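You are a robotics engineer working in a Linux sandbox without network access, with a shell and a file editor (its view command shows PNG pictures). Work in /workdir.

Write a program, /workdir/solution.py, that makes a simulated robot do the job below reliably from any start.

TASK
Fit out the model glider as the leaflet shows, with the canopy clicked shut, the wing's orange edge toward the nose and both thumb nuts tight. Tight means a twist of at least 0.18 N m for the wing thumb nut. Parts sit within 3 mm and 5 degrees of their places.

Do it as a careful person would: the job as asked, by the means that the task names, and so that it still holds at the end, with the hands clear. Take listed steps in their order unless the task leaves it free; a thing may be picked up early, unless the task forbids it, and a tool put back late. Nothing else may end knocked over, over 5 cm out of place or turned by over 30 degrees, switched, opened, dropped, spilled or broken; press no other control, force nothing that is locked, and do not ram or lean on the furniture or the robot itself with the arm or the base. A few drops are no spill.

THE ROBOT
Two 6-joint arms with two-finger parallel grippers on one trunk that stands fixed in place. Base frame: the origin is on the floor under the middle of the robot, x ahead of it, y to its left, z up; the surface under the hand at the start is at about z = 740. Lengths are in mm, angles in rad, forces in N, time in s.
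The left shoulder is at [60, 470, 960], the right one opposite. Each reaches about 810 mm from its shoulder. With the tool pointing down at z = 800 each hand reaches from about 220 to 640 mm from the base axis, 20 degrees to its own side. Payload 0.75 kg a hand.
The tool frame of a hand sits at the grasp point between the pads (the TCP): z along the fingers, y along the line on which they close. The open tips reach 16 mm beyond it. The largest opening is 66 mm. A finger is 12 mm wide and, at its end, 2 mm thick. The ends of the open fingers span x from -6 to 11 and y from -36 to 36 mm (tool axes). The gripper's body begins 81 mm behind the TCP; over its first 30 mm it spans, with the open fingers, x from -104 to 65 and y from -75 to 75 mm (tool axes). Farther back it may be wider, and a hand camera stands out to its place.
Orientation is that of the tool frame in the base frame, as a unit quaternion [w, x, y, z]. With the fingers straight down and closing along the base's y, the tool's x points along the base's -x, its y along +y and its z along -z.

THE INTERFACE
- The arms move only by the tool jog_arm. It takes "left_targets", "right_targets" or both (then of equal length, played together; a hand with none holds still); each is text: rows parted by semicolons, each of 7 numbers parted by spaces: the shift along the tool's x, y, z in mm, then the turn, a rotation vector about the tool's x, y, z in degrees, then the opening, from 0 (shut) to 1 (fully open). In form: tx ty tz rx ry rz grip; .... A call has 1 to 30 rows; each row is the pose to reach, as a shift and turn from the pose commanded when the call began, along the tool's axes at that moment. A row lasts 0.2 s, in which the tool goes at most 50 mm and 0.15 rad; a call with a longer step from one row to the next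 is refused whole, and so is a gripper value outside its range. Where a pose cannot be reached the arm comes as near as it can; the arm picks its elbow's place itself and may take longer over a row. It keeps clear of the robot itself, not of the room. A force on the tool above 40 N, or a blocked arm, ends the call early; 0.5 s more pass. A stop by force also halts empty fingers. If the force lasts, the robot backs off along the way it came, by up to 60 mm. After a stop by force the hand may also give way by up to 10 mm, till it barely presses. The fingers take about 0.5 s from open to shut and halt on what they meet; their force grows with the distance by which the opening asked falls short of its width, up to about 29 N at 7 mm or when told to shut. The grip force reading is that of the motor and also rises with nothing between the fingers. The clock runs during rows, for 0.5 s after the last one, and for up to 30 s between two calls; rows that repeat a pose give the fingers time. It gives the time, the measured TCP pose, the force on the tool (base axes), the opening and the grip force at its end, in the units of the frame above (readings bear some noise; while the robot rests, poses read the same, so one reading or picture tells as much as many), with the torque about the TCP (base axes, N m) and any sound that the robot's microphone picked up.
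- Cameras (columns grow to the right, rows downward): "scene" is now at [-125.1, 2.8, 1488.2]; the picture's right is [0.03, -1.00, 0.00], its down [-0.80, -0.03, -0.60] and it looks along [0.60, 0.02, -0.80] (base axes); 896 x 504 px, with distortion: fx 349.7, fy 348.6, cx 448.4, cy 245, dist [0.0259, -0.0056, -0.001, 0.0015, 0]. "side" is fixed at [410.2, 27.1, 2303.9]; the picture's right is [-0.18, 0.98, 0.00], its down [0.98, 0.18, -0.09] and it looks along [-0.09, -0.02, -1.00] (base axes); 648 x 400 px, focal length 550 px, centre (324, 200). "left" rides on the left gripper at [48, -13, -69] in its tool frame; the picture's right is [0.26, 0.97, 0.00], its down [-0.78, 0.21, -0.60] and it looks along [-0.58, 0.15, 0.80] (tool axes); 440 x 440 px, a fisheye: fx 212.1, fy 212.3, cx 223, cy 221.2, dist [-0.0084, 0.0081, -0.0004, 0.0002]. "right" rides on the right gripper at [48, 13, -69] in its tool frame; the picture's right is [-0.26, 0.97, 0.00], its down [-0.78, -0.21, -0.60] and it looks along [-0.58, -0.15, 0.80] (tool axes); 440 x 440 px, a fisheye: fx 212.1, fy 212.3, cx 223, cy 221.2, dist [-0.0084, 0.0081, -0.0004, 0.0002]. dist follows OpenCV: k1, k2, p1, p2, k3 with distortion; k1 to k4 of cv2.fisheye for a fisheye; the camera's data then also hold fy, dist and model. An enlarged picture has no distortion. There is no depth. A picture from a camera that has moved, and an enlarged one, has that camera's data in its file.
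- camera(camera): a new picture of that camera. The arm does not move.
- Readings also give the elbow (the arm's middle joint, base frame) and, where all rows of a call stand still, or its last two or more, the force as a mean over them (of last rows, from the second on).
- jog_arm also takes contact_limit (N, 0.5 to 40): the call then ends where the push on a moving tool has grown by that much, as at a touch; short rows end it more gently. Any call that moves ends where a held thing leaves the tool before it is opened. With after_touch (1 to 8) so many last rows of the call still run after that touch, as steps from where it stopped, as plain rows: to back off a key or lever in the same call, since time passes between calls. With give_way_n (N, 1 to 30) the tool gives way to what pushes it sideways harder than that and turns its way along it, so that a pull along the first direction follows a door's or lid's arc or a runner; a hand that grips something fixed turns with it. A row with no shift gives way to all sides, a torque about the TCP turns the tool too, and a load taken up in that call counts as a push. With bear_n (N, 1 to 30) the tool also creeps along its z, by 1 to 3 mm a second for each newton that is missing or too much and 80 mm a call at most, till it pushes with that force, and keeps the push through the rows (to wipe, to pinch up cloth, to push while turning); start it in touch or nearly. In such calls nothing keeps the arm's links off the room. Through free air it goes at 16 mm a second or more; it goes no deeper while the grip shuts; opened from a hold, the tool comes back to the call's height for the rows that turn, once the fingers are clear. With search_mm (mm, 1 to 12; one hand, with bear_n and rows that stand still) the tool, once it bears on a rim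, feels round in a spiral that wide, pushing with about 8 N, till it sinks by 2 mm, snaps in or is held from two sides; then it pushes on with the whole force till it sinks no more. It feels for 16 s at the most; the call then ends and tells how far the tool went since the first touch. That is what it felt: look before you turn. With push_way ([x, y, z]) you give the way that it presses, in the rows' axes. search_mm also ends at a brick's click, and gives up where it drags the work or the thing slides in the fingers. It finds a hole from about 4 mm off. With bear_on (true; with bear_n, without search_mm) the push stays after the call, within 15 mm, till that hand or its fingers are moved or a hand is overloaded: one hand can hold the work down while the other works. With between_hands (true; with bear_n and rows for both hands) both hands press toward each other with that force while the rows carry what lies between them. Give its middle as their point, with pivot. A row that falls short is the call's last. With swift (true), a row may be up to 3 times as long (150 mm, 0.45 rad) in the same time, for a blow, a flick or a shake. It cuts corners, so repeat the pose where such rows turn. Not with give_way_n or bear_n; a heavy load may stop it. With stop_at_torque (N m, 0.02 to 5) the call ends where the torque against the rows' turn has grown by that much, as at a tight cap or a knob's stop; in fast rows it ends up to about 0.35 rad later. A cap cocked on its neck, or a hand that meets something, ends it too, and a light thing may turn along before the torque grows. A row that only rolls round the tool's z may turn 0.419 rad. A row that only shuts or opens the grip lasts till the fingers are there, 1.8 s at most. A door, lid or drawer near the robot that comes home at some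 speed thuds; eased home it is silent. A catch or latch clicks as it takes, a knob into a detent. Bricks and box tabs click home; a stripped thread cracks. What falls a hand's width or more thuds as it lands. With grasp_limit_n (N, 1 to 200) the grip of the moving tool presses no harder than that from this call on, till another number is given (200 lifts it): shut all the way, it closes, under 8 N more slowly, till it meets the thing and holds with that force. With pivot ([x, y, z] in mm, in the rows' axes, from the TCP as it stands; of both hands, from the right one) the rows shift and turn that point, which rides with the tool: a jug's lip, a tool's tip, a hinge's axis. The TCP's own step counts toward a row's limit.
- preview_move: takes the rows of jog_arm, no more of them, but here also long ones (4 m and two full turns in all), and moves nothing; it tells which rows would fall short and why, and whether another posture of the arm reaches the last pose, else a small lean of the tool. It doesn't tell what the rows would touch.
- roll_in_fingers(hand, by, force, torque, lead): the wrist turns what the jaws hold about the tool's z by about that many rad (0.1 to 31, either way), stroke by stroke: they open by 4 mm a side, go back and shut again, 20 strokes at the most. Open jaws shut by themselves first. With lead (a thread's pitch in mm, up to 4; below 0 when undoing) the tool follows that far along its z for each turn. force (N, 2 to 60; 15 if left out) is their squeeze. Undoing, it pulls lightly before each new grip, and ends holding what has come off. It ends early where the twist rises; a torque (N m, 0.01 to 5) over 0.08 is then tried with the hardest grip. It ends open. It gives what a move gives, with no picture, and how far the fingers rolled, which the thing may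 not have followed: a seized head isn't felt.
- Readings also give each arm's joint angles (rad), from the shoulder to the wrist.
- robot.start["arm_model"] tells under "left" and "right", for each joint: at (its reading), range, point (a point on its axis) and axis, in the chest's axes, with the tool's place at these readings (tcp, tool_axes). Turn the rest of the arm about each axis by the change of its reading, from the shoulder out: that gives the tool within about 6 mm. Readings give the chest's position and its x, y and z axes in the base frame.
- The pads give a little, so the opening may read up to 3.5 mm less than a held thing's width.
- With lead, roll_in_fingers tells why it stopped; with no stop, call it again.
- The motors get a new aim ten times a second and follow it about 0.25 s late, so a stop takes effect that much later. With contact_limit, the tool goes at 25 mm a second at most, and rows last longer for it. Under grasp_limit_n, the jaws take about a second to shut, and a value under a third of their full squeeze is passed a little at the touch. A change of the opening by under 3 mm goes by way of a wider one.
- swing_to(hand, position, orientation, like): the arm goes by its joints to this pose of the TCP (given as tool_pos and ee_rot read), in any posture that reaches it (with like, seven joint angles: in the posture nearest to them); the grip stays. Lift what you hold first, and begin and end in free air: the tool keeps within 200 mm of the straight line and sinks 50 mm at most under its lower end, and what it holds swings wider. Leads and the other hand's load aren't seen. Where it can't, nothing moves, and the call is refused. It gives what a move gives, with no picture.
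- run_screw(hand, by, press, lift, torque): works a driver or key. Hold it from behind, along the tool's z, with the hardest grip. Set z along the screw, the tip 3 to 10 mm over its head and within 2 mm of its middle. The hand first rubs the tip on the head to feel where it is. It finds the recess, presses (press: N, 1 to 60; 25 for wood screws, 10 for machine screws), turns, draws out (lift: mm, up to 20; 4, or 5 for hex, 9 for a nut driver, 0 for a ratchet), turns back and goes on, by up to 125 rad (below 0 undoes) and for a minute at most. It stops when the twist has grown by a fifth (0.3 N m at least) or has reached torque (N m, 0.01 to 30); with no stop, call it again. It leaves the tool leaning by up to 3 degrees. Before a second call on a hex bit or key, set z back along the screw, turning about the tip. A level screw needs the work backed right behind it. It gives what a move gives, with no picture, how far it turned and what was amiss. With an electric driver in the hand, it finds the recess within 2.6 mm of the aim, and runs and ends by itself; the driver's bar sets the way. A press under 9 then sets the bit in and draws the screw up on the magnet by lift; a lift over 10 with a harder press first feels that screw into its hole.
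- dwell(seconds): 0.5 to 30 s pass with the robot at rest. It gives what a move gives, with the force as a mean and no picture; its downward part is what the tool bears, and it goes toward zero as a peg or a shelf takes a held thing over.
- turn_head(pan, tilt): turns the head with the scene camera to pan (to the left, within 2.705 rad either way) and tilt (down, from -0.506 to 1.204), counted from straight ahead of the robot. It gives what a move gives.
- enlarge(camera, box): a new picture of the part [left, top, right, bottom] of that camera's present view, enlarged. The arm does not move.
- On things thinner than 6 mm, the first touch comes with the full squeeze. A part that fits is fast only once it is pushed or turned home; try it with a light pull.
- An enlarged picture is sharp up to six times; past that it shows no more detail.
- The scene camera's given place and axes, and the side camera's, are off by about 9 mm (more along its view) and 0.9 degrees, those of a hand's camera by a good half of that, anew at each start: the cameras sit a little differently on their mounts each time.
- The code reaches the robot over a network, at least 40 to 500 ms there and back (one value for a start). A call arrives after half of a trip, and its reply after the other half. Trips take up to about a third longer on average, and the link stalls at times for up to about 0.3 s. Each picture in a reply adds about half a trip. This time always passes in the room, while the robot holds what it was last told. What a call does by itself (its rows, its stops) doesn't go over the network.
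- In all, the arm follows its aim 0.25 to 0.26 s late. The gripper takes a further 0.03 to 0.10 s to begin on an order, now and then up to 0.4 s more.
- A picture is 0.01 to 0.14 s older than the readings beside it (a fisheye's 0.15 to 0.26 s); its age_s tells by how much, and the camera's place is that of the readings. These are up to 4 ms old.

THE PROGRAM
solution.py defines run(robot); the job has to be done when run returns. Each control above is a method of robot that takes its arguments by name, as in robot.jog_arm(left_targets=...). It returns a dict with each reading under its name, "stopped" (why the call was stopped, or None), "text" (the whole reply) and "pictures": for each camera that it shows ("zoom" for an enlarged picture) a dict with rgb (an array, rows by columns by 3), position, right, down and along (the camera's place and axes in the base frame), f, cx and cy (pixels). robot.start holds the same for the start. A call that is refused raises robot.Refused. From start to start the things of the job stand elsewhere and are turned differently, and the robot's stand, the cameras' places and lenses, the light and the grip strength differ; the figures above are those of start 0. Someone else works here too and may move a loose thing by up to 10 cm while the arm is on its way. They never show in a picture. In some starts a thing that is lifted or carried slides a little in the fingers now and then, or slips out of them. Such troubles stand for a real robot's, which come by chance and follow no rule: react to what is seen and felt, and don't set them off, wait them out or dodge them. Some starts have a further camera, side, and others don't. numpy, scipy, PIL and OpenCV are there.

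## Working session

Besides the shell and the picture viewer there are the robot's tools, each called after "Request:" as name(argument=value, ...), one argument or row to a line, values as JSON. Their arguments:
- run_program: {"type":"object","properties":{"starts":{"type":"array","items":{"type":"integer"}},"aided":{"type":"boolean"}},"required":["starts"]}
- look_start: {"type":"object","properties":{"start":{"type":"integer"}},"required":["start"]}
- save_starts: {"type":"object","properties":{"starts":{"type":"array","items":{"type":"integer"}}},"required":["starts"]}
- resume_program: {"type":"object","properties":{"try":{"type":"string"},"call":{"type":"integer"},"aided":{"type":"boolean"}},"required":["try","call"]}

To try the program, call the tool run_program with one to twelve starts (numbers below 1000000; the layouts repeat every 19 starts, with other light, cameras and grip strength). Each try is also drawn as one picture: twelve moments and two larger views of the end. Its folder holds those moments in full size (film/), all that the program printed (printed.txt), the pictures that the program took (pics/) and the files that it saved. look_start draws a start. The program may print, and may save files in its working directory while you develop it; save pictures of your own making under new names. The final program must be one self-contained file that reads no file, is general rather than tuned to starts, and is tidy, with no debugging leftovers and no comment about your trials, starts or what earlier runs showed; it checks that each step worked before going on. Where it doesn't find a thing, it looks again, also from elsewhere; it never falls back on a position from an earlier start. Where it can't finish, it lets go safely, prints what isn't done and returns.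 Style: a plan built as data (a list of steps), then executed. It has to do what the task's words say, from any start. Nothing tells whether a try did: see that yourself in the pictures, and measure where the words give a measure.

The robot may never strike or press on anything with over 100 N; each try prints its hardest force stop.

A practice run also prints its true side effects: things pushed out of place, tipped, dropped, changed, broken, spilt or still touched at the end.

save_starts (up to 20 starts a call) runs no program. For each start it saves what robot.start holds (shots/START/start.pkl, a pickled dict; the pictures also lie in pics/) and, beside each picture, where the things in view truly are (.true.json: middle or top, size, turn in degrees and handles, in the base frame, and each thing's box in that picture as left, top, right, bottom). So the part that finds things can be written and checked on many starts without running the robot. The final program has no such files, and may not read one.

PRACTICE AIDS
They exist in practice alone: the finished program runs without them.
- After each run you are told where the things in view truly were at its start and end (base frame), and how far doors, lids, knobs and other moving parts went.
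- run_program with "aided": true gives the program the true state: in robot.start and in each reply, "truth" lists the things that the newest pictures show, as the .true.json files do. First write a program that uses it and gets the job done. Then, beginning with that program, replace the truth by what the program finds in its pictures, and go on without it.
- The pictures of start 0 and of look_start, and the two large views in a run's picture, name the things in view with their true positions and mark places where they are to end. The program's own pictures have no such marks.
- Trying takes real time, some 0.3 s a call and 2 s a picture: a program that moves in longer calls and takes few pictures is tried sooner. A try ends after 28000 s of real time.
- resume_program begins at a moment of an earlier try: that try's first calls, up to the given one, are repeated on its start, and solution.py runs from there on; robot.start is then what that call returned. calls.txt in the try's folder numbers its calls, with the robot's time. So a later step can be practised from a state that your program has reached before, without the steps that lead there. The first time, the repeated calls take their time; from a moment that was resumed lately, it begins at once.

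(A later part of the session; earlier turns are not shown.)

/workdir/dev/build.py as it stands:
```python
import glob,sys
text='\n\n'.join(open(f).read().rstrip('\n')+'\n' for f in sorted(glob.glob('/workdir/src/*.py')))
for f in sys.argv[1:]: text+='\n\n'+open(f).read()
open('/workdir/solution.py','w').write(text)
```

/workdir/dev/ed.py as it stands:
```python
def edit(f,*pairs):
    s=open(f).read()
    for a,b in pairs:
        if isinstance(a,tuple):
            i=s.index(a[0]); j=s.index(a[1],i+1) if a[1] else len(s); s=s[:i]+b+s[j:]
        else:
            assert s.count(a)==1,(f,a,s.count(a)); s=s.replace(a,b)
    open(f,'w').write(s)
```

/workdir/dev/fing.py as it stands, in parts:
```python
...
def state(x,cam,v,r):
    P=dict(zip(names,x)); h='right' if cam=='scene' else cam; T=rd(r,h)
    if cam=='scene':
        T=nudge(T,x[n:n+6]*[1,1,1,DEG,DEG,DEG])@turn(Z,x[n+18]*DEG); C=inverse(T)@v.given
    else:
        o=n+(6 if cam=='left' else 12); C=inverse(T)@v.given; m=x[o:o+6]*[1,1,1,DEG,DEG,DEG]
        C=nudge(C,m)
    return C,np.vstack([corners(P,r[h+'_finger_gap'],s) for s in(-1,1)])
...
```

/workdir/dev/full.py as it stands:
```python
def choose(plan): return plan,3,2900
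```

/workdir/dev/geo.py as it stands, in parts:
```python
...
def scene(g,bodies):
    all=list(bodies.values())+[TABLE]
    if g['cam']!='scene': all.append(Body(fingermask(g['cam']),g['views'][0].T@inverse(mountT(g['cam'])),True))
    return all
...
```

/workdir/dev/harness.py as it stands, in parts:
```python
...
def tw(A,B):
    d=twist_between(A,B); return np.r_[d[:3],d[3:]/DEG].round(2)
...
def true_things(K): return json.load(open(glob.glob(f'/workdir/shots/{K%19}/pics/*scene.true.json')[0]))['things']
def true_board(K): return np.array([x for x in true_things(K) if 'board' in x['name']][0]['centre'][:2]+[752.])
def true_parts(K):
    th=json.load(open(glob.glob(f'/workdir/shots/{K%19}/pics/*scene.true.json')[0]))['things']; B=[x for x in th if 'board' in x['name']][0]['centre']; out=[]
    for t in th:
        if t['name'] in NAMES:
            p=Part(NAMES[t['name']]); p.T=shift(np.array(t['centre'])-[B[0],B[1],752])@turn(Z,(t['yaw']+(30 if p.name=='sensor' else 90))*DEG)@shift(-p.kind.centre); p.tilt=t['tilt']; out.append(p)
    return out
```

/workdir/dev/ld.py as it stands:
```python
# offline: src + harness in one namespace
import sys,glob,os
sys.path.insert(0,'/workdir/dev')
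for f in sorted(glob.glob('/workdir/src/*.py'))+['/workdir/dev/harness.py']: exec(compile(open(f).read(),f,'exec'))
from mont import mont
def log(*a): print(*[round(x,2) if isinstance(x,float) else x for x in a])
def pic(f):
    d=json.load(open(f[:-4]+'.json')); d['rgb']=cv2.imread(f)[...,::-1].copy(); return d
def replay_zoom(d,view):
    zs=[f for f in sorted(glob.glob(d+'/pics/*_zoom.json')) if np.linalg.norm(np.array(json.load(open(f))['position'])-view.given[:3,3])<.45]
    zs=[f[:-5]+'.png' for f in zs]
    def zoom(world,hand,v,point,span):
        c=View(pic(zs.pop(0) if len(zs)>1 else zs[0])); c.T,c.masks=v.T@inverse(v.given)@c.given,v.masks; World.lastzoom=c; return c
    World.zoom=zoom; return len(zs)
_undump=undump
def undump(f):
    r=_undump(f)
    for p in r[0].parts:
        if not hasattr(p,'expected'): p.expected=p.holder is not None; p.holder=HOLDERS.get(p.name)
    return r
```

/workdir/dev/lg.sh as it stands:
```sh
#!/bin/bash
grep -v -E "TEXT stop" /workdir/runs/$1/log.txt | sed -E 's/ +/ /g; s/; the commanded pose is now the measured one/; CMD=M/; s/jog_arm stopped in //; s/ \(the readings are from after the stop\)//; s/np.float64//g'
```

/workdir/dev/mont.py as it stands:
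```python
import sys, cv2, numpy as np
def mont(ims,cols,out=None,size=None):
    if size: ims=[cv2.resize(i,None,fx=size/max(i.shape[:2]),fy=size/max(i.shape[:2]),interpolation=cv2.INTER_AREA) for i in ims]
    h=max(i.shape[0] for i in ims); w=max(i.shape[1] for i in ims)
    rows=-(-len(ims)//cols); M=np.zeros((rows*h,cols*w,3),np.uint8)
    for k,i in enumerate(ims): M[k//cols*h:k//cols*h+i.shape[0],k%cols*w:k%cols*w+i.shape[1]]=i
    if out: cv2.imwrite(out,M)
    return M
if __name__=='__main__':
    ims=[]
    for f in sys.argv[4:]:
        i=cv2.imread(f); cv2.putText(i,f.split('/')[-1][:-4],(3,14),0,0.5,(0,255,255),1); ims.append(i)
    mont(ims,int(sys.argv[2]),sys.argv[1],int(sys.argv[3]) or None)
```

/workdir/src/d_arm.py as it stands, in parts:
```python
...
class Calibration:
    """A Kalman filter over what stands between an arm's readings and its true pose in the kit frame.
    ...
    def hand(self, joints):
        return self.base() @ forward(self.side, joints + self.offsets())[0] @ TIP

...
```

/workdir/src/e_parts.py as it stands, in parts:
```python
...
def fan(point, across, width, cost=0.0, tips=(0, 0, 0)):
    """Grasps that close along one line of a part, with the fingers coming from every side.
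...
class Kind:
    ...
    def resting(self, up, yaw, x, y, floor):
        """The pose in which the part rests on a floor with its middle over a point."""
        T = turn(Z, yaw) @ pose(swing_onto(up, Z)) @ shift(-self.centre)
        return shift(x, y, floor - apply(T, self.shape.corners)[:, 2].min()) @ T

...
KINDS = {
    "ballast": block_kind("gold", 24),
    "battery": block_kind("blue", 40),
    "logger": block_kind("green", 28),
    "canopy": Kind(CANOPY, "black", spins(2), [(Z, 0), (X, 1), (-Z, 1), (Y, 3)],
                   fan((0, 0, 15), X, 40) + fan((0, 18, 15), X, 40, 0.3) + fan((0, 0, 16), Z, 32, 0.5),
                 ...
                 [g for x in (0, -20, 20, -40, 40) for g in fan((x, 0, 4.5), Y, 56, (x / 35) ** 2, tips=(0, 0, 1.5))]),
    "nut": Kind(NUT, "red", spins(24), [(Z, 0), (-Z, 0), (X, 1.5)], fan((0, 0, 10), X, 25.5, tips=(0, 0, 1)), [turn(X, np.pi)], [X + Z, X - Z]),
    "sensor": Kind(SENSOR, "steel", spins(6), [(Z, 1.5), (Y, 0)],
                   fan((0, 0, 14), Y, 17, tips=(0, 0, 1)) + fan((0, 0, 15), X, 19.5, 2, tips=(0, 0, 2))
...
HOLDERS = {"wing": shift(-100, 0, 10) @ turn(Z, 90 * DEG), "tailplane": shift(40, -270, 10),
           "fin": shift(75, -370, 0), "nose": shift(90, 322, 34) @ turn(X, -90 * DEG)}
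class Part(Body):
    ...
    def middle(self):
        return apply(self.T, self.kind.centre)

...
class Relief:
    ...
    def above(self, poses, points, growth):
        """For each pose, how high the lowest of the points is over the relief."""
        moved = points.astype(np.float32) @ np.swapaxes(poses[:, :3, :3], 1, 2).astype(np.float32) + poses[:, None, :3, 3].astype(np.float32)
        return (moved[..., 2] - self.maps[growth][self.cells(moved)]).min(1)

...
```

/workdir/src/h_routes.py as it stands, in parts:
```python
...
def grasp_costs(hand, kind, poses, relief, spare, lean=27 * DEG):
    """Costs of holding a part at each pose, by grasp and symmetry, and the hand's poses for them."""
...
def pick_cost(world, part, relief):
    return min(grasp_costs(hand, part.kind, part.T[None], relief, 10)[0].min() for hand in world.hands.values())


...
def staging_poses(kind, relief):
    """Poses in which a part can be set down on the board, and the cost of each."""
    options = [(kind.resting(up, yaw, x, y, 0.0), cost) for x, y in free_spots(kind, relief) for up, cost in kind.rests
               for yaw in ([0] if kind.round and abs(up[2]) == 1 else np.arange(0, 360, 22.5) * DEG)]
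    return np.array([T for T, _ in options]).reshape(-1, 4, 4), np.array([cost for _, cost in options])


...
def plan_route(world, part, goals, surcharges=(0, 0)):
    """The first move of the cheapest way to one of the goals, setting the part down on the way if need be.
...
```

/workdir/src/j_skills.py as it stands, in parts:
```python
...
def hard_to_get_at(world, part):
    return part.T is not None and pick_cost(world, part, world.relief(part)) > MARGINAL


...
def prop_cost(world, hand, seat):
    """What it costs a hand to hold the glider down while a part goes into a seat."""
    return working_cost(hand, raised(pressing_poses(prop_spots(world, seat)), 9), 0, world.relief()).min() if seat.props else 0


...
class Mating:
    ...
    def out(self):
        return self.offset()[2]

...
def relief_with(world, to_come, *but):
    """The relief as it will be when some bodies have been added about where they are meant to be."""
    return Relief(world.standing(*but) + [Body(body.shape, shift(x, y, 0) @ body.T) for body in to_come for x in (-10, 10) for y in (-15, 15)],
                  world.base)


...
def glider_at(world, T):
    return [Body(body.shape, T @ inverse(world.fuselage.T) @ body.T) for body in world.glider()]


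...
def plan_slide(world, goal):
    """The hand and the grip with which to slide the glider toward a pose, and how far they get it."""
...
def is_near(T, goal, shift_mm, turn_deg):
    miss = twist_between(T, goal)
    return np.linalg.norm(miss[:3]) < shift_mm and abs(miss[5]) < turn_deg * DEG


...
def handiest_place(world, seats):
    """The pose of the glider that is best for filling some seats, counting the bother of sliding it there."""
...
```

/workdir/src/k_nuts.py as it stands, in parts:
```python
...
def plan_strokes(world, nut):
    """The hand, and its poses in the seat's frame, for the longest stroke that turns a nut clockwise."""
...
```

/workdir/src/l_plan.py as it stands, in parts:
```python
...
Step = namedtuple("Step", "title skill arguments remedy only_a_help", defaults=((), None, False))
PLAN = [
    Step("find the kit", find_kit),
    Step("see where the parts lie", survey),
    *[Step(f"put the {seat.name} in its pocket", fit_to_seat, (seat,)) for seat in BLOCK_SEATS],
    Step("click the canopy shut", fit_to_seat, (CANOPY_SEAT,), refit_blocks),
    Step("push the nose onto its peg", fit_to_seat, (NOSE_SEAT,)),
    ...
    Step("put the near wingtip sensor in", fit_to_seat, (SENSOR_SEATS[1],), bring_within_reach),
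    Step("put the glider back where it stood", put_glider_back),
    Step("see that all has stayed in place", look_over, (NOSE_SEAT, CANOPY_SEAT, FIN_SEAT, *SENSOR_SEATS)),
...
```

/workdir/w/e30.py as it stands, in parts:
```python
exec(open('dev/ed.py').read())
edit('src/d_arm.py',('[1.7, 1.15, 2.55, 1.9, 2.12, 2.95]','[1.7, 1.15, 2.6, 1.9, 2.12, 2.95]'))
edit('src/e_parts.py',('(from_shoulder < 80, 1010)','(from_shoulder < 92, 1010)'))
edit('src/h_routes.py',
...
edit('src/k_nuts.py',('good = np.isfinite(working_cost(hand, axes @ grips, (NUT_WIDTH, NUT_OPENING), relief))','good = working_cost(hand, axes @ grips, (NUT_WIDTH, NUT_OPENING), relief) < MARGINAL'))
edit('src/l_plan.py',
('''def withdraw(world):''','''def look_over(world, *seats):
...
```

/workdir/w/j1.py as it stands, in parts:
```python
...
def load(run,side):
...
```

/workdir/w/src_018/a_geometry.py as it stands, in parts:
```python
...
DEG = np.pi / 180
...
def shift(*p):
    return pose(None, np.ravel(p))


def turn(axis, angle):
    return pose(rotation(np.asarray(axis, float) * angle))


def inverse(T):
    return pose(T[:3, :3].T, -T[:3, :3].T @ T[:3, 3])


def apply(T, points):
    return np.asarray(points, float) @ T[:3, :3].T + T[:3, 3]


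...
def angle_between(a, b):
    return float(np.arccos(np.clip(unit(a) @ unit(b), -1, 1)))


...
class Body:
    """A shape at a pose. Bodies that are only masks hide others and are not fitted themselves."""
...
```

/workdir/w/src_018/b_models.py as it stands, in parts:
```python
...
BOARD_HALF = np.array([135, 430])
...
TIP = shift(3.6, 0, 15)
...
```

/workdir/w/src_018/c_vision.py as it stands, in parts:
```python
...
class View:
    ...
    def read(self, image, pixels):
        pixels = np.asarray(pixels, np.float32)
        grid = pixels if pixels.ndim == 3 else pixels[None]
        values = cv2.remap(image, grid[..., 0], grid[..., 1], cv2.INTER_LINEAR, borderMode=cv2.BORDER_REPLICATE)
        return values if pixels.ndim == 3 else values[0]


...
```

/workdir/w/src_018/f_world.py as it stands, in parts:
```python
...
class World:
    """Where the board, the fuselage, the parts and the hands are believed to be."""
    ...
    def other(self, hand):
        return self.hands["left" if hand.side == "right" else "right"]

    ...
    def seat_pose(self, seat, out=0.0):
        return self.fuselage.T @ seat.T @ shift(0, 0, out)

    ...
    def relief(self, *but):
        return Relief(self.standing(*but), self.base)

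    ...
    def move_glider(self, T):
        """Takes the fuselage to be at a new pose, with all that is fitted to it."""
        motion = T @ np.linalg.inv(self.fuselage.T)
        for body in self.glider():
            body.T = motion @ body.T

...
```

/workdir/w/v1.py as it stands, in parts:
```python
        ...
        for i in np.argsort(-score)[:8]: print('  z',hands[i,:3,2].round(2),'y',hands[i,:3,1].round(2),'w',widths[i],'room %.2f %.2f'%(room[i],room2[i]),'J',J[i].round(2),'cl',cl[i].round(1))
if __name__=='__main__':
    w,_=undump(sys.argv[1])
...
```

```bash
cd /workdir; python3 - <<'EOF'
exec(open('dev/ed.py').read())
edit('src/l_plan.py',('Step("put the glider back where it stood", put_glider_back),','Step("put the glider back where it stood", put_glider_back, only_a_help=True),'))
EOF
cat dev/mock.py; cat dev/harness.py
```

```text
# dry run: ideal arm, flat rendered pictures, no contact
import sys,os,pickle; sys.path.insert(0,'/workdir'); K=int(sys.argv[1]); os.makedirs(f'/tmp/mock_start{K}',exist_ok=True); os.chdir(f'/tmp/mock_start{K}'); os.system('rm -rf log.txt ck')
from solution import *
import solution
class Mock:
    class Refused(Exception): pass
    def __init__(s):
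        s.start=pickle.load(open(f'/workdir/shots/{K%19}/start.pkl','rb')); s.t=0; s.h={k:Hand(s,k,[]) for k in('left','right')}
        s.aim={k:h.aim for k,h in s.h.items()}; s.gap=dict(left=66.,right=66.); s.mount={k:inverse(h.read_pose)@View(s.start['pictures'][k]).given for k,h in s.h.items()}
        s.base=shift(-true_board(K)); s.parts=true_parts(K)+[Part(k,T) for k,T in HOLDERS.items()]; s.held={}; s.k=0; s.fus=Body(FUSELAGE,shift(10,0,0))
        for p in s.parts:
            if getattr(p,'tilt',0)>45: p.T=p.kind.resting(-Z if p.tilt>150 else Y if p.name=='sensor' else X,0.4,*p.middle()[:2],0 if (np.abs(p.middle()[:2])<BOARD_HALF).all() else -12)
        if os.environ.get('NUT'): [p for p in s.parts if p.name=='nut'][0].T=s.fus.T@NUT_SEATS[0].T@shift(0,0,5); [p for p in s.parts if p.name=='wing'][0].T=s.fus.T@WING_SEAT.T; s.k=0
    def T(s,k): return forward(k,backward(k,s.aim[k])+SAG)[0]
    def H(s,k): return s.base@s.T(k)@TIP
    def reply(s):
        r=dict(stopped=None,heard='snap',text='t: 0',t=s.t,pictures={})
        for k in s.h: T=s.T(k); r.update({k+'_tool_pos':T[:3,3],k+'_ee_rot':np.roll(Rotation.from_matrix(T[:3,:3]).as_quat(),1),k+'_joint angles':np.insert(backward(k,T),2,0),k+'_finger_gap':s.gap[k],k+'_wrist_force':[0,0,0],k+'_wrist_torque':[0,0,0]})
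        if getattr(s,'k',0)>4: r.update(left_wrist_torque=[0,0,.5],right_wrist_torque=[0,0,.5])
        return r
    def jog_arm(s,**k):
        for h in s.h:
            if h+'_targets' in k:
                rows=np.array([r.split() for r in k[h+'_targets'].split(';')],float); assert len(rows)<=30
                D=[np.eye(4)]+[screw(np.r_[r[:3],r[3:6]*DEG]) for r in rows]
                for a,b in zip(D,D[1:]): d=twist_between(a,b); assert np.linalg.norm(d[:3])<=50 and np.linalg.norm(d[3:5])<=.15 and np.linalg.norm(d[3:])<=.419,d
                want=rows[-1,6]*66; width=0
                if h in s.held and want>s.gap[h]:
                    for q,_ in s.held[h][0]:
                        for seat in BLOCK_SEATS+[CANOPY_SEAT,NOSE_SEAT,TAILPLANE_SEAT,FIN_SEAT,WING_SEAT]+NUT_SEATS+SENSOR_SEATS:
                            G=s.fus.T@seat.T
                            if q is not s.fus and len(s.held[h][0])==1 and seat.name==q.name and np.linalg.norm(apply(q.T,q.kind.centre)-apply(G,q.kind.centre))<20:
                                q.out=max(getattr(q,'out',6.5)-1.3,0) if q.name=='nut' else 0; q.T=G@shift(0,0,q.out)
                    del s.held[h]; s.k=0
                if h not in s.held and want<1 and s.gap[h]>5:
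                    for p in s.parts+[s.fus]:
                        ys=[y for y in np.arange(-33,33,.5) if p.shape.depth_inside(apply(inverse(p.T)@s.H(h),[(0,y,-1.0)]),0.01)>0]
                        if ys: s.held[h]=([(q,inverse(s.H(h))@q.T) for q in ([p] if p is not s.fus else [s.fus]+[q for q in s.parts if q.T[2,3]>50])],np.ptp(ys)); break
                s.aim[h]=s.aim[h]@D[-1]; s.gap[h]=s.held[h][1] if h in s.held else want; s.t+=.2*len(rows)+.7
                if h in s.held:
                    for q,D in s.held[h][0]: q.T=s.H(h)@D
        r=s.reply()
        if 'stop_at_torque' in k:
            s.k=5*any(getattr(q,'out',9)<1.3 for v in s.held.values() for q,_ in v[0])
            if s.k>4: r['stopped']='torque'; r.update(left_wrist_torque=[0,0,.5],right_wrist_torque=[0,0,.5])
        return r
    def render(s,p):
        v=View(p); v.T=s.base@v.given; g=np.mgrid[0:440,0:440][::-1].reshape(2,-1).T
        bodies=[Body(TABLE,np.eye(4)),Body(BOARD,np.eye(4)),s.fus]+s.parts+[Body(finger_pair(s.gap[k],FINGER,*KNUCKLE),s.H(k)) for k in s.h]
        h=cast(v.T[:3,3],v.rays(g),bodies); c=np.where(np.isnan(h.colour),np.where(h.body[:,None]<0,90,120),h.colour)*(0.75+0.25*(h.normal@unit(np.array([-.3,.2,1]))))[:,None]
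        p['rgb']=cv2.GaussianBlur(c.reshape(440,440,3).astype(np.float32),(0,0),.8).clip(0,255).astype(np.uint8); return p
    def pic(s,camera):
        p=dict(s.start['pictures'][camera])
        if camera in s.h: T=s.T(camera)@s.mount[camera]; p.update(position=T[:3,3],right=T[:3,0],down=T[:3,1],along=T[:3,2])
        return p
    def camera(s,camera): p=s.pic(camera); return dict(stopped=None,text='',pictures={camera:s.render(p) if camera in s.h else p})
    def enlarge(s,camera,box):
        p=s.pic(camera)
        if camera in s.h:
            v=View(p); v.T=np.eye(4); r=v.rays(np.array(box).reshape(2,2)); r=r[:,:2]/r[:,2:]; f=440/np.ptp(r,axis=0).max(); c=220-f*r.mean(0)
            p={k:p[k] for k in('rgb','position','right','down','along')}; p.update(f=f,cx=c[0],cy=c[1]); p=s.render(p)
        return dict(stopped=None,text='',pictures={'zoom':p})
    def __getattr__(s,n): return lambda **k:s.reply()
run(Mock())
import os, pickle, time, json, glob, sys, traceback
np.set_printoptions(precision=2,suppress=True,linewidth=250)
START=int(os.path.basename(os.getcwd()).split('start')[-1].split('_')[0]) if 'start' in os.path.basename(os.getcwd()) else 0
LOG=None; ROB=None
def log(*a):
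    global LOG
    if LOG is None: LOG=open('log.txt','a',buffering=1)
    print('[%d %.0f]'%(ROB.n,ROB.t) if ROB else '',*[round(x,2) if isinstance(x,float) else x for x in a],file=LOG)
class Rec:
    def __init__(s,robot,n=0):
        global ROB
        s.r=robot; s.start=robot.start; s.Refused=robot.Refused; s.n=n; s.t=0; s.calls=[]; ROB=s; s.wall=0
    def __getattr__(s,n):
        f=getattr(s.r,n)
        def g(**k):
            t=time.time(); s.n+=1; r=f(**k); s.wall+=time.time()-t; s.t=r.get('t',s.t); s.calls.append((s.n,n,k,{a:b for a,b in r.items() if a!='pictures'}))
            if r['stopped']: log('STOPPED',n,r['stopped'])
            for line in r['text'].split('\n'):
                if n not in('camera','enlarge') and not line.startswith(('t:','left','right','chest','head','stop')): log('TEXT',line[:400])
            return r
        return g
    def save(s): pickle.dump(s.calls,open('calls.pkl','wb'))
def draw(view,counted,bodies,scale=1,most=500):
    im=cv2.resize(view.rgb[...,::-1],None,fx=scale,fy=scale,interpolation=cv2.INTER_CUBIC)
    for b in counted:
        e=Edges(view,b,bodies,most)
        if not len(e.uv): continue
        t=e.matches()
        for u,tt in zip(e.uv,t):
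            x,y=((u+.5)*scale).astype(int); im[y:y+1+(scale>1),x:x+1+(scale>1)]=(0,255,0) if tt>.3 else (255,0,255)
    return im
def tw(A,B):
    d=twist_between(A,B); return np.r_[d[:3],d[3:]/DEG].round(2)
def _vget(s): d=dict(s.__dict__); d.pop('signal',None); d['rgb']=cv2.imencode('.png',d['rgb'])[1]; return d
def _vset(s,d): s.__dict__.update(d); s.rgb=cv2.imdecode(s.rgb,1); s.signal=cv2.GaussianBlur(s.rgb.astype(np.float32) @ CHANNELS.T, (0, 0), 0.6)
View.__getstate__=_vget; View.__setstate__=_vset
class P(pickle.Pickler):
    def persistent_id(s,o):
        if isinstance(o,Rec): return 'robot'
        if isinstance(o,Kind): return 'kind:'+[k for k,v in KINDS.items() if v is o][0]
        if isinstance(o,Shape):
            for k,v in KINDS.items():
                if v.shape is o: return 'shape:'+k
            for k in('TABLE','BOARD','FUSELAGE'):
                if globals()[k] is o: return 'g:'+k
        if isinstance(o,type) and globals().get(o.__name__) is o and o.__module__==World.__module__: return 'g:'+o.__name__
class U(pickle.Unpickler):
    def persistent_load(s,i):
        if i=='robot': return ROB
        a,b=i.split(':'); return globals()[b] if a=='g' else KINDS[b] if a=='kind' else KINDS[b].shape
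def dump(o,f): P(open(f,'wb')).dump(o)
def undump(f): return U(open(f,'rb')).load()
NAMES={'nose ballast':'ballast','model battery':'battery','flight logger':'logger','canopy':'canopy','wing thumb nut':'nut','wingtip sensor':'sensor'}
def true_things(K): return json.load(open(glob.glob(f'/workdir/shots/{K%19}/pics/*scene.true.json')[0]))['things']
def true_board(K): return np.array([x for x in true_things(K) if 'board' in x['name']][0]['centre'][:2]+[752.])
def true_parts(K):
    th=json.load(open(glob.glob(f'/workdir/shots/{K%19}/pics/*scene.true.json')[0]))['things']; B=[x for x in th if 'board' in x['name']][0]['centre']; out=[]
    for t in th:
        if t['name'] in NAMES:
            p=Part(NAMES[t['name']]); p.T=shift(np.array(t['centre'])-[B[0],B[1],752])@turn(Z,(t['yaw']+(30 if p.name=='sensor' else 90))*DEG)@shift(-p.kind.centre); p.tilt=t['tilt']; out.append(p)
    return out
```

```bash
cd /workdir; cat > w/mc.py <<'EOF'
exec(open('/workdir/dev/ld.py').read())
class R: pass
def make(K,rng):
    r=R(); r.start=pickle.load(open(f'/workdir/shots/{K}/start.pkl','rb')); w=World(r)
    w.base=shift(-true_board(K)+np.r_[rng.normal(0,3,2),0])
    for s,h in w.hands.items():
        h.calibration=Calibration(s,w.base,inverse(TIP)@h.given_mount); h.calibration.state[6:12]=rng.normal(0,1,6)*np.array([.7,.8,.8,2,2,2])*DEG
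    w.glider_home=w.fuselage.T
    for t in true_parts(K):
        p=[p for p in w.parts if p.name==t.name and p.T is None][0]; p.T=t.T
        if t.tilt>45: p.T=p.kind.resting(-Z if t.tilt>150 else Y if p.name=='sensor' else X,rng.uniform(0,6.3),*t.middle()[:2],0 if (np.abs(t.middle()[:2])<BOARD_HALF).all() else -12)
    for p in w.parts:
        if p.T is None: p.T=HOLDERS[p.name]
    return w
def jiggle(w,p,rng):
    for _ in range(50):
        a=rng.uniform(0,6.3); d=rng.uniform(50,100); m=p.middle(); q=m[:2]+d*np.array([np.cos(a),np.sin(a)])
        if apply(inverse(w.base),np.r_[q,0])[0]<178+p.kind.radius: continue
        T=shift(*q,m[2])@turn(Z,rng.normal(0,.3))@shift(-m)@p.T
        pts=apply(T,p.kind.skin); ins=(np.abs(pts[:,:2])<BOARD_HALF).all(1)
        if ins.all(): fl=0
        elif not (np.abs(pts[:,:2])<BOARD_HALF+3).all(1).any(): fl=-12
        else: continue
        T=shift(0,0,fl-pts[:,2].min())@T
        if w.relief(p).above(T[None],p.kind.skin,2)[0]>-.6: p.T=T; return True
def fit_seat(w,seat,out,rng):
    for n in range(8):
        loose=[p for p in w.parts if p.name==seat.name and not p.seat]
        if n==0 and rng.random()<.15 and loose[0].holder is None and jiggle(w,loose[0],rng): out.append('~')
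        if all(hard_to_get_at(w,p) for p in loose): out.append('HARD(%s %s %.0f)'%(seat.name,loose[0].middle().round(),pick_cost(w,loose[0],w.relief(loose[0]))))
        helping=[prop_cost(w,w.other(e),seat)/3 for e in w.hands.values()]
        rs=[(r,p) for p in loose for r in [plan_route(w,p,w.seat_pose(seat,seat.rest)[None],helping)] if r]
        if not rs: out.append('NOROUTE '+seat.name); p=loose[0]; break
        r,p=min(rs,key=lambda x:x[0].cost)
        if n==0: c=r.cost
        if r.staging is None: out.append('%s%s%.0f%s'%(seat.name[:3],r.hand.side[0].upper(),c,'+'*n)+('!' if r.cost>MARGINAL else '')); break
        p.T=r.staging
    else: out.append('LOOP '+seat.name)
    p.T,p.seat=w.seat_pose(seat),seat
def slide(w,goal,out,rng):
    for n in range(4):
        try: h,g,leg=plan_slide(w,goal)
        except Trouble as e: out.append('NOSLIDE'); return
        w.move_glider(shift(*rng.normal(0,5,2),0)@leg@turn(Z,rng.normal(0,2.5)*DEG))
        if is_near(w.fuselage.T,goal,25,10): break
    out.append('slide%s%s%s'%(h.side[0],tw(w.glider_home,w.fuselage.T)[[0,1,5]].round().astype(int),'+'*n))
def clear(w,to_come,out):
    for p in [p for p in w.parts if p.name in('nut','sensor') and not p.seat]:
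        later=relief_with(w,to_come,p)
        if pick_cost(w,p,later)>pick_cost(w,p,w.relief(p))+1.2:
            spots,costs=staging_poses(p.kind,later); r=plan_route(w,p,spots)
            if r: p.T=spots[np.argmin(costs+grasp_costs(r.hand,p.kind,spots,later,14)[0].min((1,2)))]; out.append('aside')
            else: out.append('NOASIDE')
for K in map(int,sys.argv[2:]):
    rng=np.random.default_rng(K+100*int(sys.argv[1])); w=make(K,rng); out=[]; t=time.time()
    for st in PLAN:
        f,a=st.skill,st.arguments
        if f is fit_to_seat: fit_seat(w,a[0],out,rng)
        elif f is make_room_for: clear(w,[Body(KINDS[s.name].shape,w.seat_pose(s)) for s in a],out)
        elif f is bring_within_reach:
            g=handiest_place(w,a)
            if g is not w.fuselage.T: clear(w,glider_at(w,g),out); slide(w,g,out,rng)
        elif f is tighten:
            try: h,g=plan_strokes(w,[p for p in w.parts if p.seat is a[0]][0]); out.append('turn%s%d/%.0f'%(h.side[0],len(g),angle_between(g[0][:3,2],-Z)/DEG))
            except Trouble: out.append('NOTURN')
        elif f is put_glider_back and not is_near(w.fuselage.T,w.glider_home,25,14): slide(w,w.glider_home,out,rng)
    print(K,*out,'%.0fs'%(time.time()-t),flush=True)
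EOF
export OMP_NUM_THREADS=1 OPENBLAS_NUM_THREADS=1
(timeout 560 python3 w/mc.py 0 15 14 9 5 1 3 8 10 16 > w/mc0a.txt 2>&1 &  timeout 560 python3 w/mc.py 0 18 0 2 4 6 7 11 12 13 17 > w/mc0b.txt 2>&1; wait); cat w/mc0a.txt w/mc0b.txt
```

```text
15 balL1 batL0 logL9++ canL0 nosL0 taiR0 finR0 winR2 nutR0 turnr37/0 HARD(nut [-148. -320.    1.] 16) nutR22+ turnr37/0 senR2 senR0 18s
14 balL0 batL1 logL1 canL0 nosL0 taiR0 finR0 winR2 slidel[ -21 -148    1] ~ nutR0 turnr37/0 ~ nutR0 turnr37/0 senR2 senR2 slidel[-6  8 -1] 12s
9 balL0 batL0 logL1 canL0 nosL0 taiR0 finR1 winL4 aside aside slidel[ -28 -138  -12] nutR0 turnr22/0 nutR0 turnr37/0 senR7 senR11+ slidel[-6  3 -3] 40s
5 balL1 batL1 logL2 canL1 nosL0 aside taiR0 finR0 winR2 aside slidel[ -20 -123    1] nutR0 turnr37/0 nutR0 turnr37/0 senR2 senR1 slidel[-1 -6  0] 15s
1 balL4 ~ batL2 logR6+ canL1 nosL0 taiR0 finR0 winR1 slider[-21 -32 -23] nutR0 turnr37/0 nutR0 turnr37/0 ~ senR2 senR1 slider[ 3 -3 -4] 15s
3 balL1 batL1 logL2 canL0 nosL0 taiR0 finR0 winR2 nutR0 turnr37/0 nutR0 turnr37/0 senR2 senR0 11s
8 balL1 batL1 logL0 canL0 nosL0 taiR0 finR0 winR2 slidel[-28 -58   0] nutR0 turnr37/0 nutR0 turnr37/0 senR1 senR1 slidel[ 8 -4 -6] 12s
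10 balL0 batL1 ~ logL0 canL0 nosL0 taiR0 finR0 winL2 slidel[-29 -89   0] ~ nutR0 turnr37/0 nutR0 turnr37/0 senR1 senR0 slidel[-7  3  0] 14s
16 balL0 batL6+ logL0 canL0 nosL0 taiR0 finR0 winL2 slidel[ -19 -149   -1] nutR0 turnr37/0 nutR0 turnr37/0 ~ senR2 senR0 slidel[3 4 3] 15s
18 balL0 ~ batL0 logL1 ~ canL0 nosL0 taiR0 finR0 winR1 nutR0 turnr37/0 nutR0 turnr37/0 senR1 senR1 10s
0 balL1 batL0 logL1 canL0 nosL0 taiR0 finR0 winR2 nutR0 turnr37/0 nutR0 turnr37/0 senR1 senR12+ 27s
2 balL0 batL9++ logL1 canL0 nosL0 taiR0 finR0 winR2 nutR0 turnr37/0 nutR5 turnr37/0 senR1 senR0 16s
4 balL3 batL0 logL0 canL0 nosL0 taiR0 finR0 winR2 ~ nutR0 turnr37/0 nutR0 turnr37/0 senR1 senR0 10s
6 balL0 batL1 logL9++ ~ canL0 nosL0 taiR0 finR0 winR2 nutR0 turnr37/0 nutL16++ turnr37/0 senR1 senR0 18s
7 balL0 batL9++ logL1 canL0 nosL0 taiR0 finR0 winR2 ~ nutR0 turnr37/0 nutR0 turnr37/0 senR1 senR1 16s
11 balL0 batL1 logL4+ canL0 nosL0 aside taiR0 finR0 winR2 nutR0 turnr37/0 nutR0 turnr37/0 senR1 senR12+ 33s
12 balL0 batL1 logL1 canL0 nosL0 aside taiR0 finR0 winR1 nutR0 turnr37/0 nutR0 turnr37/0 ~ senR1 senR6 33s
13 balL0 batL0 ~ logL1 canL0 nosL0 taiR0 finR0 winR2 ~ nutR0 turnr37/0 HARD(nut [-128. -444.    1.] 25) nutR31+ turnr37/0 senR2 senR1 13s
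17 balL0 ~ batL0 logL6+ canL0 nosL0 taiR0 finR0 winR2 nutR0 turnr37/0 nutR0 turnr37/0 senR1 senR12+ 33s
```

```bash
cd /workdir; cat > w/v4.py <<'EOF'
import sys; A=sys.argv[1:]; sys.argv=['x','0']
exec(open('/workdir/w/mc.py').read())
src=open('/workdir/w/v1.py').read(); exec(src[src.index('def why'):src.index('if __name__')])
for K in (15,13):
    print([(t['name'],t['centre'],t['yaw'],t['tilt'],t.get('size')) for t in true_things(K) if 'nut' in t['name']])
    w=make(K,np.random.default_rng(K))
    for p in w.parts:
        if p.name=='nut' and abs(p.T[2,2])<.5:
            m=p.middle(); cs=[]
            for yaw in range(0,360,15):
                p.T=p.kind.resting(X,yaw*DEG,m[0],m[1],-12); cs.append((round(np.degrees(np.arctan2(p.T[1,2],p.T[0,2]))),round(float(pick_cost(w,p,w.relief(p))),1)))
            print(K,m,cs)
EOF
python3 w/v4.py; python3 - <<'EOF'
import cv2,json,glob
import numpy as np
ims=[]
for K in (15,13):
    f=glob.glob(f'/workdir/shots/{K}/pics/*scene.png')[0]; im=cv2.imread(f); th=json.load(open(f[:-4]+'.true.json'))['things']
    for t in th:
        if 'nut' in t['name']:
            b=t['box']; cx,cy=int((b[0]+b[2])/2),int((b[1]+b[3])/2); c=cv2.copyMakeBorder(im,40,40,40,40,0)[cy:cy+80,cx:cx+80]; ims.append(cv2.resize(c,None,fx=4,fy=4,interpolation=cv2.INTER_CUBIC))
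cv2.imwrite('/workdir/w/t.png',np.hstack(ims))
EOF
```

```text
[('wing thumb nut', [570.0, -236.0, 747.0], 176.0, 0, [26.0, 26.0, 15.0]), ('wing thumb nut', [247.0, -365.0, 752.0], 90.0, 90, [26.0, 26.0, 15.0])]
15 [-148.  -320.     0.9] [(180, 0.1), (-165, 0.3), (-150, 1.1), (-135, 1.5), (-120, 15.6), (-105, 15.6), (-90, 15.8), (-75, 15.9), (-60, 12.8), (-45, 11.3), (-30, 2.0), (-15, 1.3), (0, 0.1), (15, 1.2), (30, 1.5), (45, 1.7), (60, 14.2), (75, 14.2), (90, 14.3), (105, 14.3), (120, 12.3), (135, 2.2), (150, 1.6), (165, 0.3)]
[('wing thumb nut', [405.0, -457.0, 759.0], 176.0, 0, [26.0, 26.0, 15.0]), ('wing thumb nut', [267.0, -489.0, 752.0], -33.0, 90, [26.0, 26.0, 15.0])]
13 [-128.  -444.     0.9] [(180, 15.9), (-165, 13.1), (-150, 1.5), (-135, 0.7), (-120, 0.5), (-105, 0.6), (-90, 0.8), (-75, 0.9), (-60, 11.3), (-45, 13.2), (-30, 15.3), (-15, 15.8), (0, 15.8), (15, 12.9), (30, 1.7), (45, 1.5), (60, 0.8), (75, 0.6), (90, 0.8), (105, 24.9), (120, 24.6), (135, 24.6), (150, 15.9), (165, 15.9)]
```

View /workdir/w/t.png

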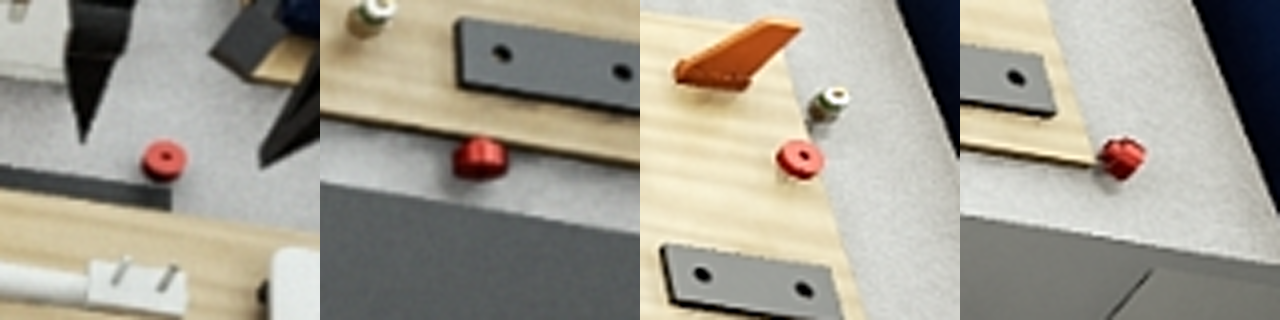

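```bash
cd /workdir; python3 - <<'EOF'
exec(open('dev/ed.py').read())
edit('src/e_parts.py',('''[(Z, 0), (-Z, 0), (X, 1.5)], fan((0, 0, 10), X, 25.5, tips=(0, 0, 1)), [turn(X, np.pi)], [X + Z, X - Z]),''',
'''[(Z, 0), (-Z, 0), (X, 1.5)],
                fan((0, 0, 10), X, 25.5, tips=(0, 0, 1)) + fan((0, 0, 7.5), Z, 15, 2, tips=(0, 0, 3)), [turn(X, np.pi)], [X + Z, X - Z]),'''))
EOF
export OMP_NUM_THREADS=1 OPENBLAS_NUM_THREADS=1
(timeout 570 python3 w/mc.py 1 15 13 14 9 5 1 3 8 10 16 18 0 2 4 6 7 11 12 17 > w/mc0a.txt 2>&1 &  timeout 570 python3 w/mc.py 2 15 13 14 9 5 1 3 8 10 16 18 0 2 4 6 7 11 12 17 > w/mc0b.txt 2>&1; wait); cat w/mc0a.txt w/mc0b.txt | sed 's/turnr37\/0/t/g'
```

```text
15 balL2 batL0 logL10++ canL0 nosL0 taiR0 finR0 winR2 nutR0 t ~ nutR9+ t senR1 senR0 19s
13 balL0 batL0 logL0 canL0 nosL0 taiR0 finR0 winR2 nutR0 t nutR8+ t ~ senR1 senR1 14s
14 balL0 batL1 logL1 ~ canL0 nosL0 taiR0 finR0 winR2 aside slidel[ -29 -142   -3] ~ nutR0 t nutR0 t ~ senR3 senR11+ slidel[-2 -5  0] 37s
9 balL0 ~ batL0 logL1 ~ canL0 nosL0 taiR0 finR1 winR4 aside aside slidel[ -19 -151  -12] ~ nutR0 t nutR0 t senR6 senR11+ slidel[12  5 -1] 50s
5 balL1 batL1 logL2 canL1 nosL0 aside taiR0 finR0 winR1 aside slidel[ -16 -120   -3] nutR0 t nutR0 t senR2 senR1 slider[ -3 -20   2] 17s
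1 balL7+ batL2 logR7+ canL1 nosL0 taiR0 finR0 winR1 slider[-20 -37 -23] nutR0 t nutR0 t senR2 senR2 slider[-8 -7 -3] 18s
3 balL1 ~ batL1 logL2 canL0 nosL0 taiR0 finR0 winR2 ~ nutR0 t nutR0 t senR2 senR0 11s
8 balL1 batL1 logL0 canL0 nosL0 taiR0 finR0 winR2 slidel[ -9 -59   6] nutR0 t nutR0 t senR1 senR1 slidel[ 3  2 -1] 14s
10 balL0 batL1 logL0 canL0 nosL0 taiR0 finR0 winL2 slidel[-14 -83   0] nutR0 t nutR0 t senR1 senR0 slidel[4 7 4] 13s
16 balL0 batL7+ logL1 canL0 nosL0 taiR0 finR0 winL2 slidel[ -23 -153  -12] nutR0 t nutR1 t senR1 senR0 slidel[6 2 1] 17s
18 balL0 batL1 logL1 canL0 nosL0 taiR0 finR0 winR1 nutR0 t ~ nutR0 t senR1 senR1 13s
0 balL1 batL0 logL1 canL0 nosL0 taiR0 finR0 winR2 nutR0 t nutR0 t senR2 senR6 23s
2 balL0 batL9++ logL1 canL0 nosL0 taiR0 finR0 winR1 nutR0 t HARD(nut [-109. -438.    1.] 16) nutR23+ t ~ senR1 senR0 21s
4 balL3 batL0 logL0 canL0 nosL0 taiR0 finR0 winR2 ~ nutR0 t nutR0 t senR1 senR0 10s
6 balL0 batL1 ~ logL6+ ~ canL0 nosL0 taiR0 finR0 winR2 nutR0 t ~ nutL16++ t ~ senR1 senR2 18s
7 balL0 batL6+ logL1 ~ canL0 nosL0 taiR0 finR0 winR2 nutR0 t nutR0 t senR1 senR1 15s
11 balL0 batL1 logL3 canL0 nosL0 aside taiR0 finR0 winR2 nutR0 t nutR0 t senR1 senR6 24s
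12 balL0 batL1 logL1 canL0 nosL0 aside taiR0 finR0 winR1 nutR0 t nutR0 t senR1 ~ senR11+ 39s
17 balL0 batL0 logL6+ ~ canL0 nosL0 taiR0 finR0 winR2 ~ nutR0 t nutR0 t senR1 HARD(sensor [ -98. -443.   -4.] 17) senR27+ 33s
15 balL2 batL0 logL10++ ~ canL0 nosL0 taiR0 finR0 winR2 nutR0 t nutR7+ t senR1 senR0 19s
13 balL0 batL0 logL0 canL0 nosL0 taiR0 finR0 winR2 nutR0 t nutR8+ t senR2 senR1 14s
14 balL0 batL1 ~ logL1 canL0 nosL0 taiR0 finR0 winR2 slidel[ -16 -158   -1] nutR0 t ~ nutR0 t senR2 senR2 slidel[-2 -7  1] 13s
9 balL0 batL0 logL1 ~ canL0 nosL0 taiR0 finR1 winL3 aside aside slidel[ -16 -154  -11] nutR0 t nutR0 t senR6 senL12+ slidel[ 3 -1 -8] 49s
5 balL1 batL1 logL2 canL1 nosL0 aside taiR0 finR0 winR1 aside slidel[ -26 -116    0] nutR0 t nutR0 t senR2 senR1 slidel[ 0 -3 -3] 19s
1 balL4 ~ batL2 logR6+ ~ canL1 nosL0 taiR0 finR0 winR1 slider[-20 -23 -25] nutR0 t nutR0 t senR2 senR1 slider[-11   1  -1] 16s
3 balL1 batL1 logL2 ~ canL0 nosL0 taiR0 finR0 winR1 slider[-24 -30  -3] nutR0 t nutR0 t senR1 senR0 slider[-2 10 -1] 13s
8 balL1 batL1 logL0 canL0 nosL0 taiR0 finR0 winR2 slidel[-19 -54   6] nutR0 t nutR0 t ~ senR1 senR2 slidel[-5 -3  3] 12s
10 ~ balL0 batL1 logL0 canL0 nosL0 taiR0 finR0 winL2 slidel[-27 -88  -1] nutR0 t nutR0 t ~ senR1 ~ senR0 slidel[-6 -4  2] 14s
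16 balL0 ~ batL6+ logL1 canL0 nosL0 taiR0 finR0 winL2 slidel[ -27 -152   -3] nutR0 t nutR1 t senR1 ~ senR1 slidel[-9  3  1] 15s
18 balL0 batL1 logL1 canL0 nosL0 taiR0 finR0 winR1 nutR0 t nutR0 t senR1 ~ senR0 11s
0 ~ balL0 batL0 ~ logL1 canL0 nosL0 taiR0 finR0 winR2 nutR0 t nutR0 t senR1 senR6 27s
2 balL0 batL9++ logL1 canL0 nosL0 taiR0 finR0 winR1 ~ nutR1 t HARD(nut [-109. -438.    1.] 17) nutR24+ t senR1 senR0 19s
4 balL3 batL0 logL0 canL0 nosL0 taiR0 finR0 winR2 nutR0 t nutR0 t senR1 senR0 9s
6 balL0 batL1 logL9++ canL0 nosL0 taiR0 finR0 winR2 nutR0 t nutL16++ t senR1 senR0 21s
7 balL0 ~ batL6+ logL1 ~ canL0 nosL0 taiR0 finR0 winR2 nutR0 t nutR0 t senR1 senR1 14s
11 ~ balL0 batL1 logL4+ canL0 nosL0 aside taiR0 finR0 winR2 nutR0 t ~ nutR0 t senR1 senR6 29s
12 balL0 batL1 logL1 canL0 nosL0 aside taiR0 finR0 winR1 nutR0 t nutR1 t senR1 senR11+ 36s
17 balL0 batL0 ~ logL6+ canL0 nosL0 taiR0 finR0 winR2 nutR0 t ~ nutR0 t senR1 senR12+ 32s
```

```bash
cd /workdir; cat > w/v4.py <<'EOF'
import sys; A=sys.argv[1:]; sys.argv=['x','0']
exec(open('/workdir/w/mc.py').read())
src=open('/workdir/w/v1.py').read(); exec(src[src.index('def why'):src.index('if __name__')])
for K,name in ((2,'nut'),(17,'sensor')):
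    print([(t['name'],t['centre'],t['yaw'],t['tilt']) for t in true_things(K) if name in t['name']])
    w=make(K,np.random.default_rng(K))
    for p in w.parts:
        if p.name==name and abs(p.T[2,2])<.5:
            m=p.middle(); cs=[]
            for yaw in range(0,360,15):
                p.T=p.kind.resting(X if name=='nut' else Y,yaw*DEG,m[0],m[1],-12); cs.append((round(np.degrees(np.arctan2(p.T[1,2],p.T[0,2]))),round(float(pick_cost(w,p,w.relief(p))),1)))
            print(K,m,cs)
EOF
python3 w/v4.py; for r in runs/01[89]_start*; do n=${r##*start}; if [ $((n%19)) = 2 ] || [ $((n%19)) = 17 ]; then echo $r; dev/lg.sh $r | grep -E "(confirm|plan_route) (nut|sensor)"; fi; done
```

```text
[('wing thumb nut', [330.0, -569.0, 747.0], 75.0, 0), ('wing thumb nut', [242.0, -532.0, 752.0], -44.0, 58)]
2 [-109.  -438.     0.9] [(180, 17.3), (-165, 12.9), (-150, 1.6), (-135, 1.6), (-120, 1.6), (-105, 1.3), (-90, 1.0), (-75, 24.9), (-60, 13.4), (-45, 17.6), (-30, 16.0), (-15, 16.0), (0, 16.0), (15, 11.4), (30, 1.6), (45, 1.5), (60, 1.5), (75, 1.5), (90, inf), (105, 28.9), (120, 17.6), (135, 17.6), (150, 24.3), (165, 17.2)]
[('wingtip sensor', [297.0, -488.0, 751.0], 159.0, 110), ('wingtip sensor', [438.0, -440.0, 770.0], -109.0, 0)]
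17 [ -98.   -443.     -3.51] [(-90, 1.9), (-75, 2.1), (-60, 2.0), (-45, 2.2), (-30, inf), (-15, inf), (0, 2.1), (15, inf), (30, inf), (45, inf), (60, 18.1), (75, 1.9), (90, 1.9), (105, 1.8), (120, 15.4), (135, inf), (150, inf), (165, inf), (180, 2.1), (-165, inf), (-150, inf), (-135, 2.7), (-120, 2.2), (-105, 2.3)]
runs/018_start59
runs/018_start74grep: /workdir/runs/runs/018_start59/log.txt: No such file or directory
grep: /workdir/runs/runs/018_start74/log.txt: No such file or directory
```

```bash
cd /workdir; python3 dev/build.py dev/harness.py dev/wrap.py dev/full.py; export OMP_NUM_THREADS=1; (timeout 400 python3 dev/mock.py 15 2>&1 | tail -5; grep -E "TROUBLE|=====|DEVERR|Error" /tmp/mock_start15/log.txt | tail -30)
```

```text
[0 0] ===== find the kit
[10 12] ===== see where the parts lie
[23 20] ===== put the ballast in its pocket
[79 88] ===== put the battery in its pocket
[135 151] ===== put the logger in its pocket
[238 273] ===== click the canopy shut
[273 315] ===== push the nose onto its peg
[327 384] ===== see that the canopy is still shut
[327 384] ===== make room for tail and wing
[327 384] ===== put the tailplane on its pins
[375 441] ===== push the fin on
[427 504] ===== put the wing on its studs
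[463 546] ===== bring the far wing within reach
[463 546] ===== put the far thumb nut on
[498 590] ===== tighten the far thumb nut
[555 700] ===== put the near thumb nut on
[615 766] ===== tighten the near thumb nut
[665 868] ===== bring the wingtips within reach
```

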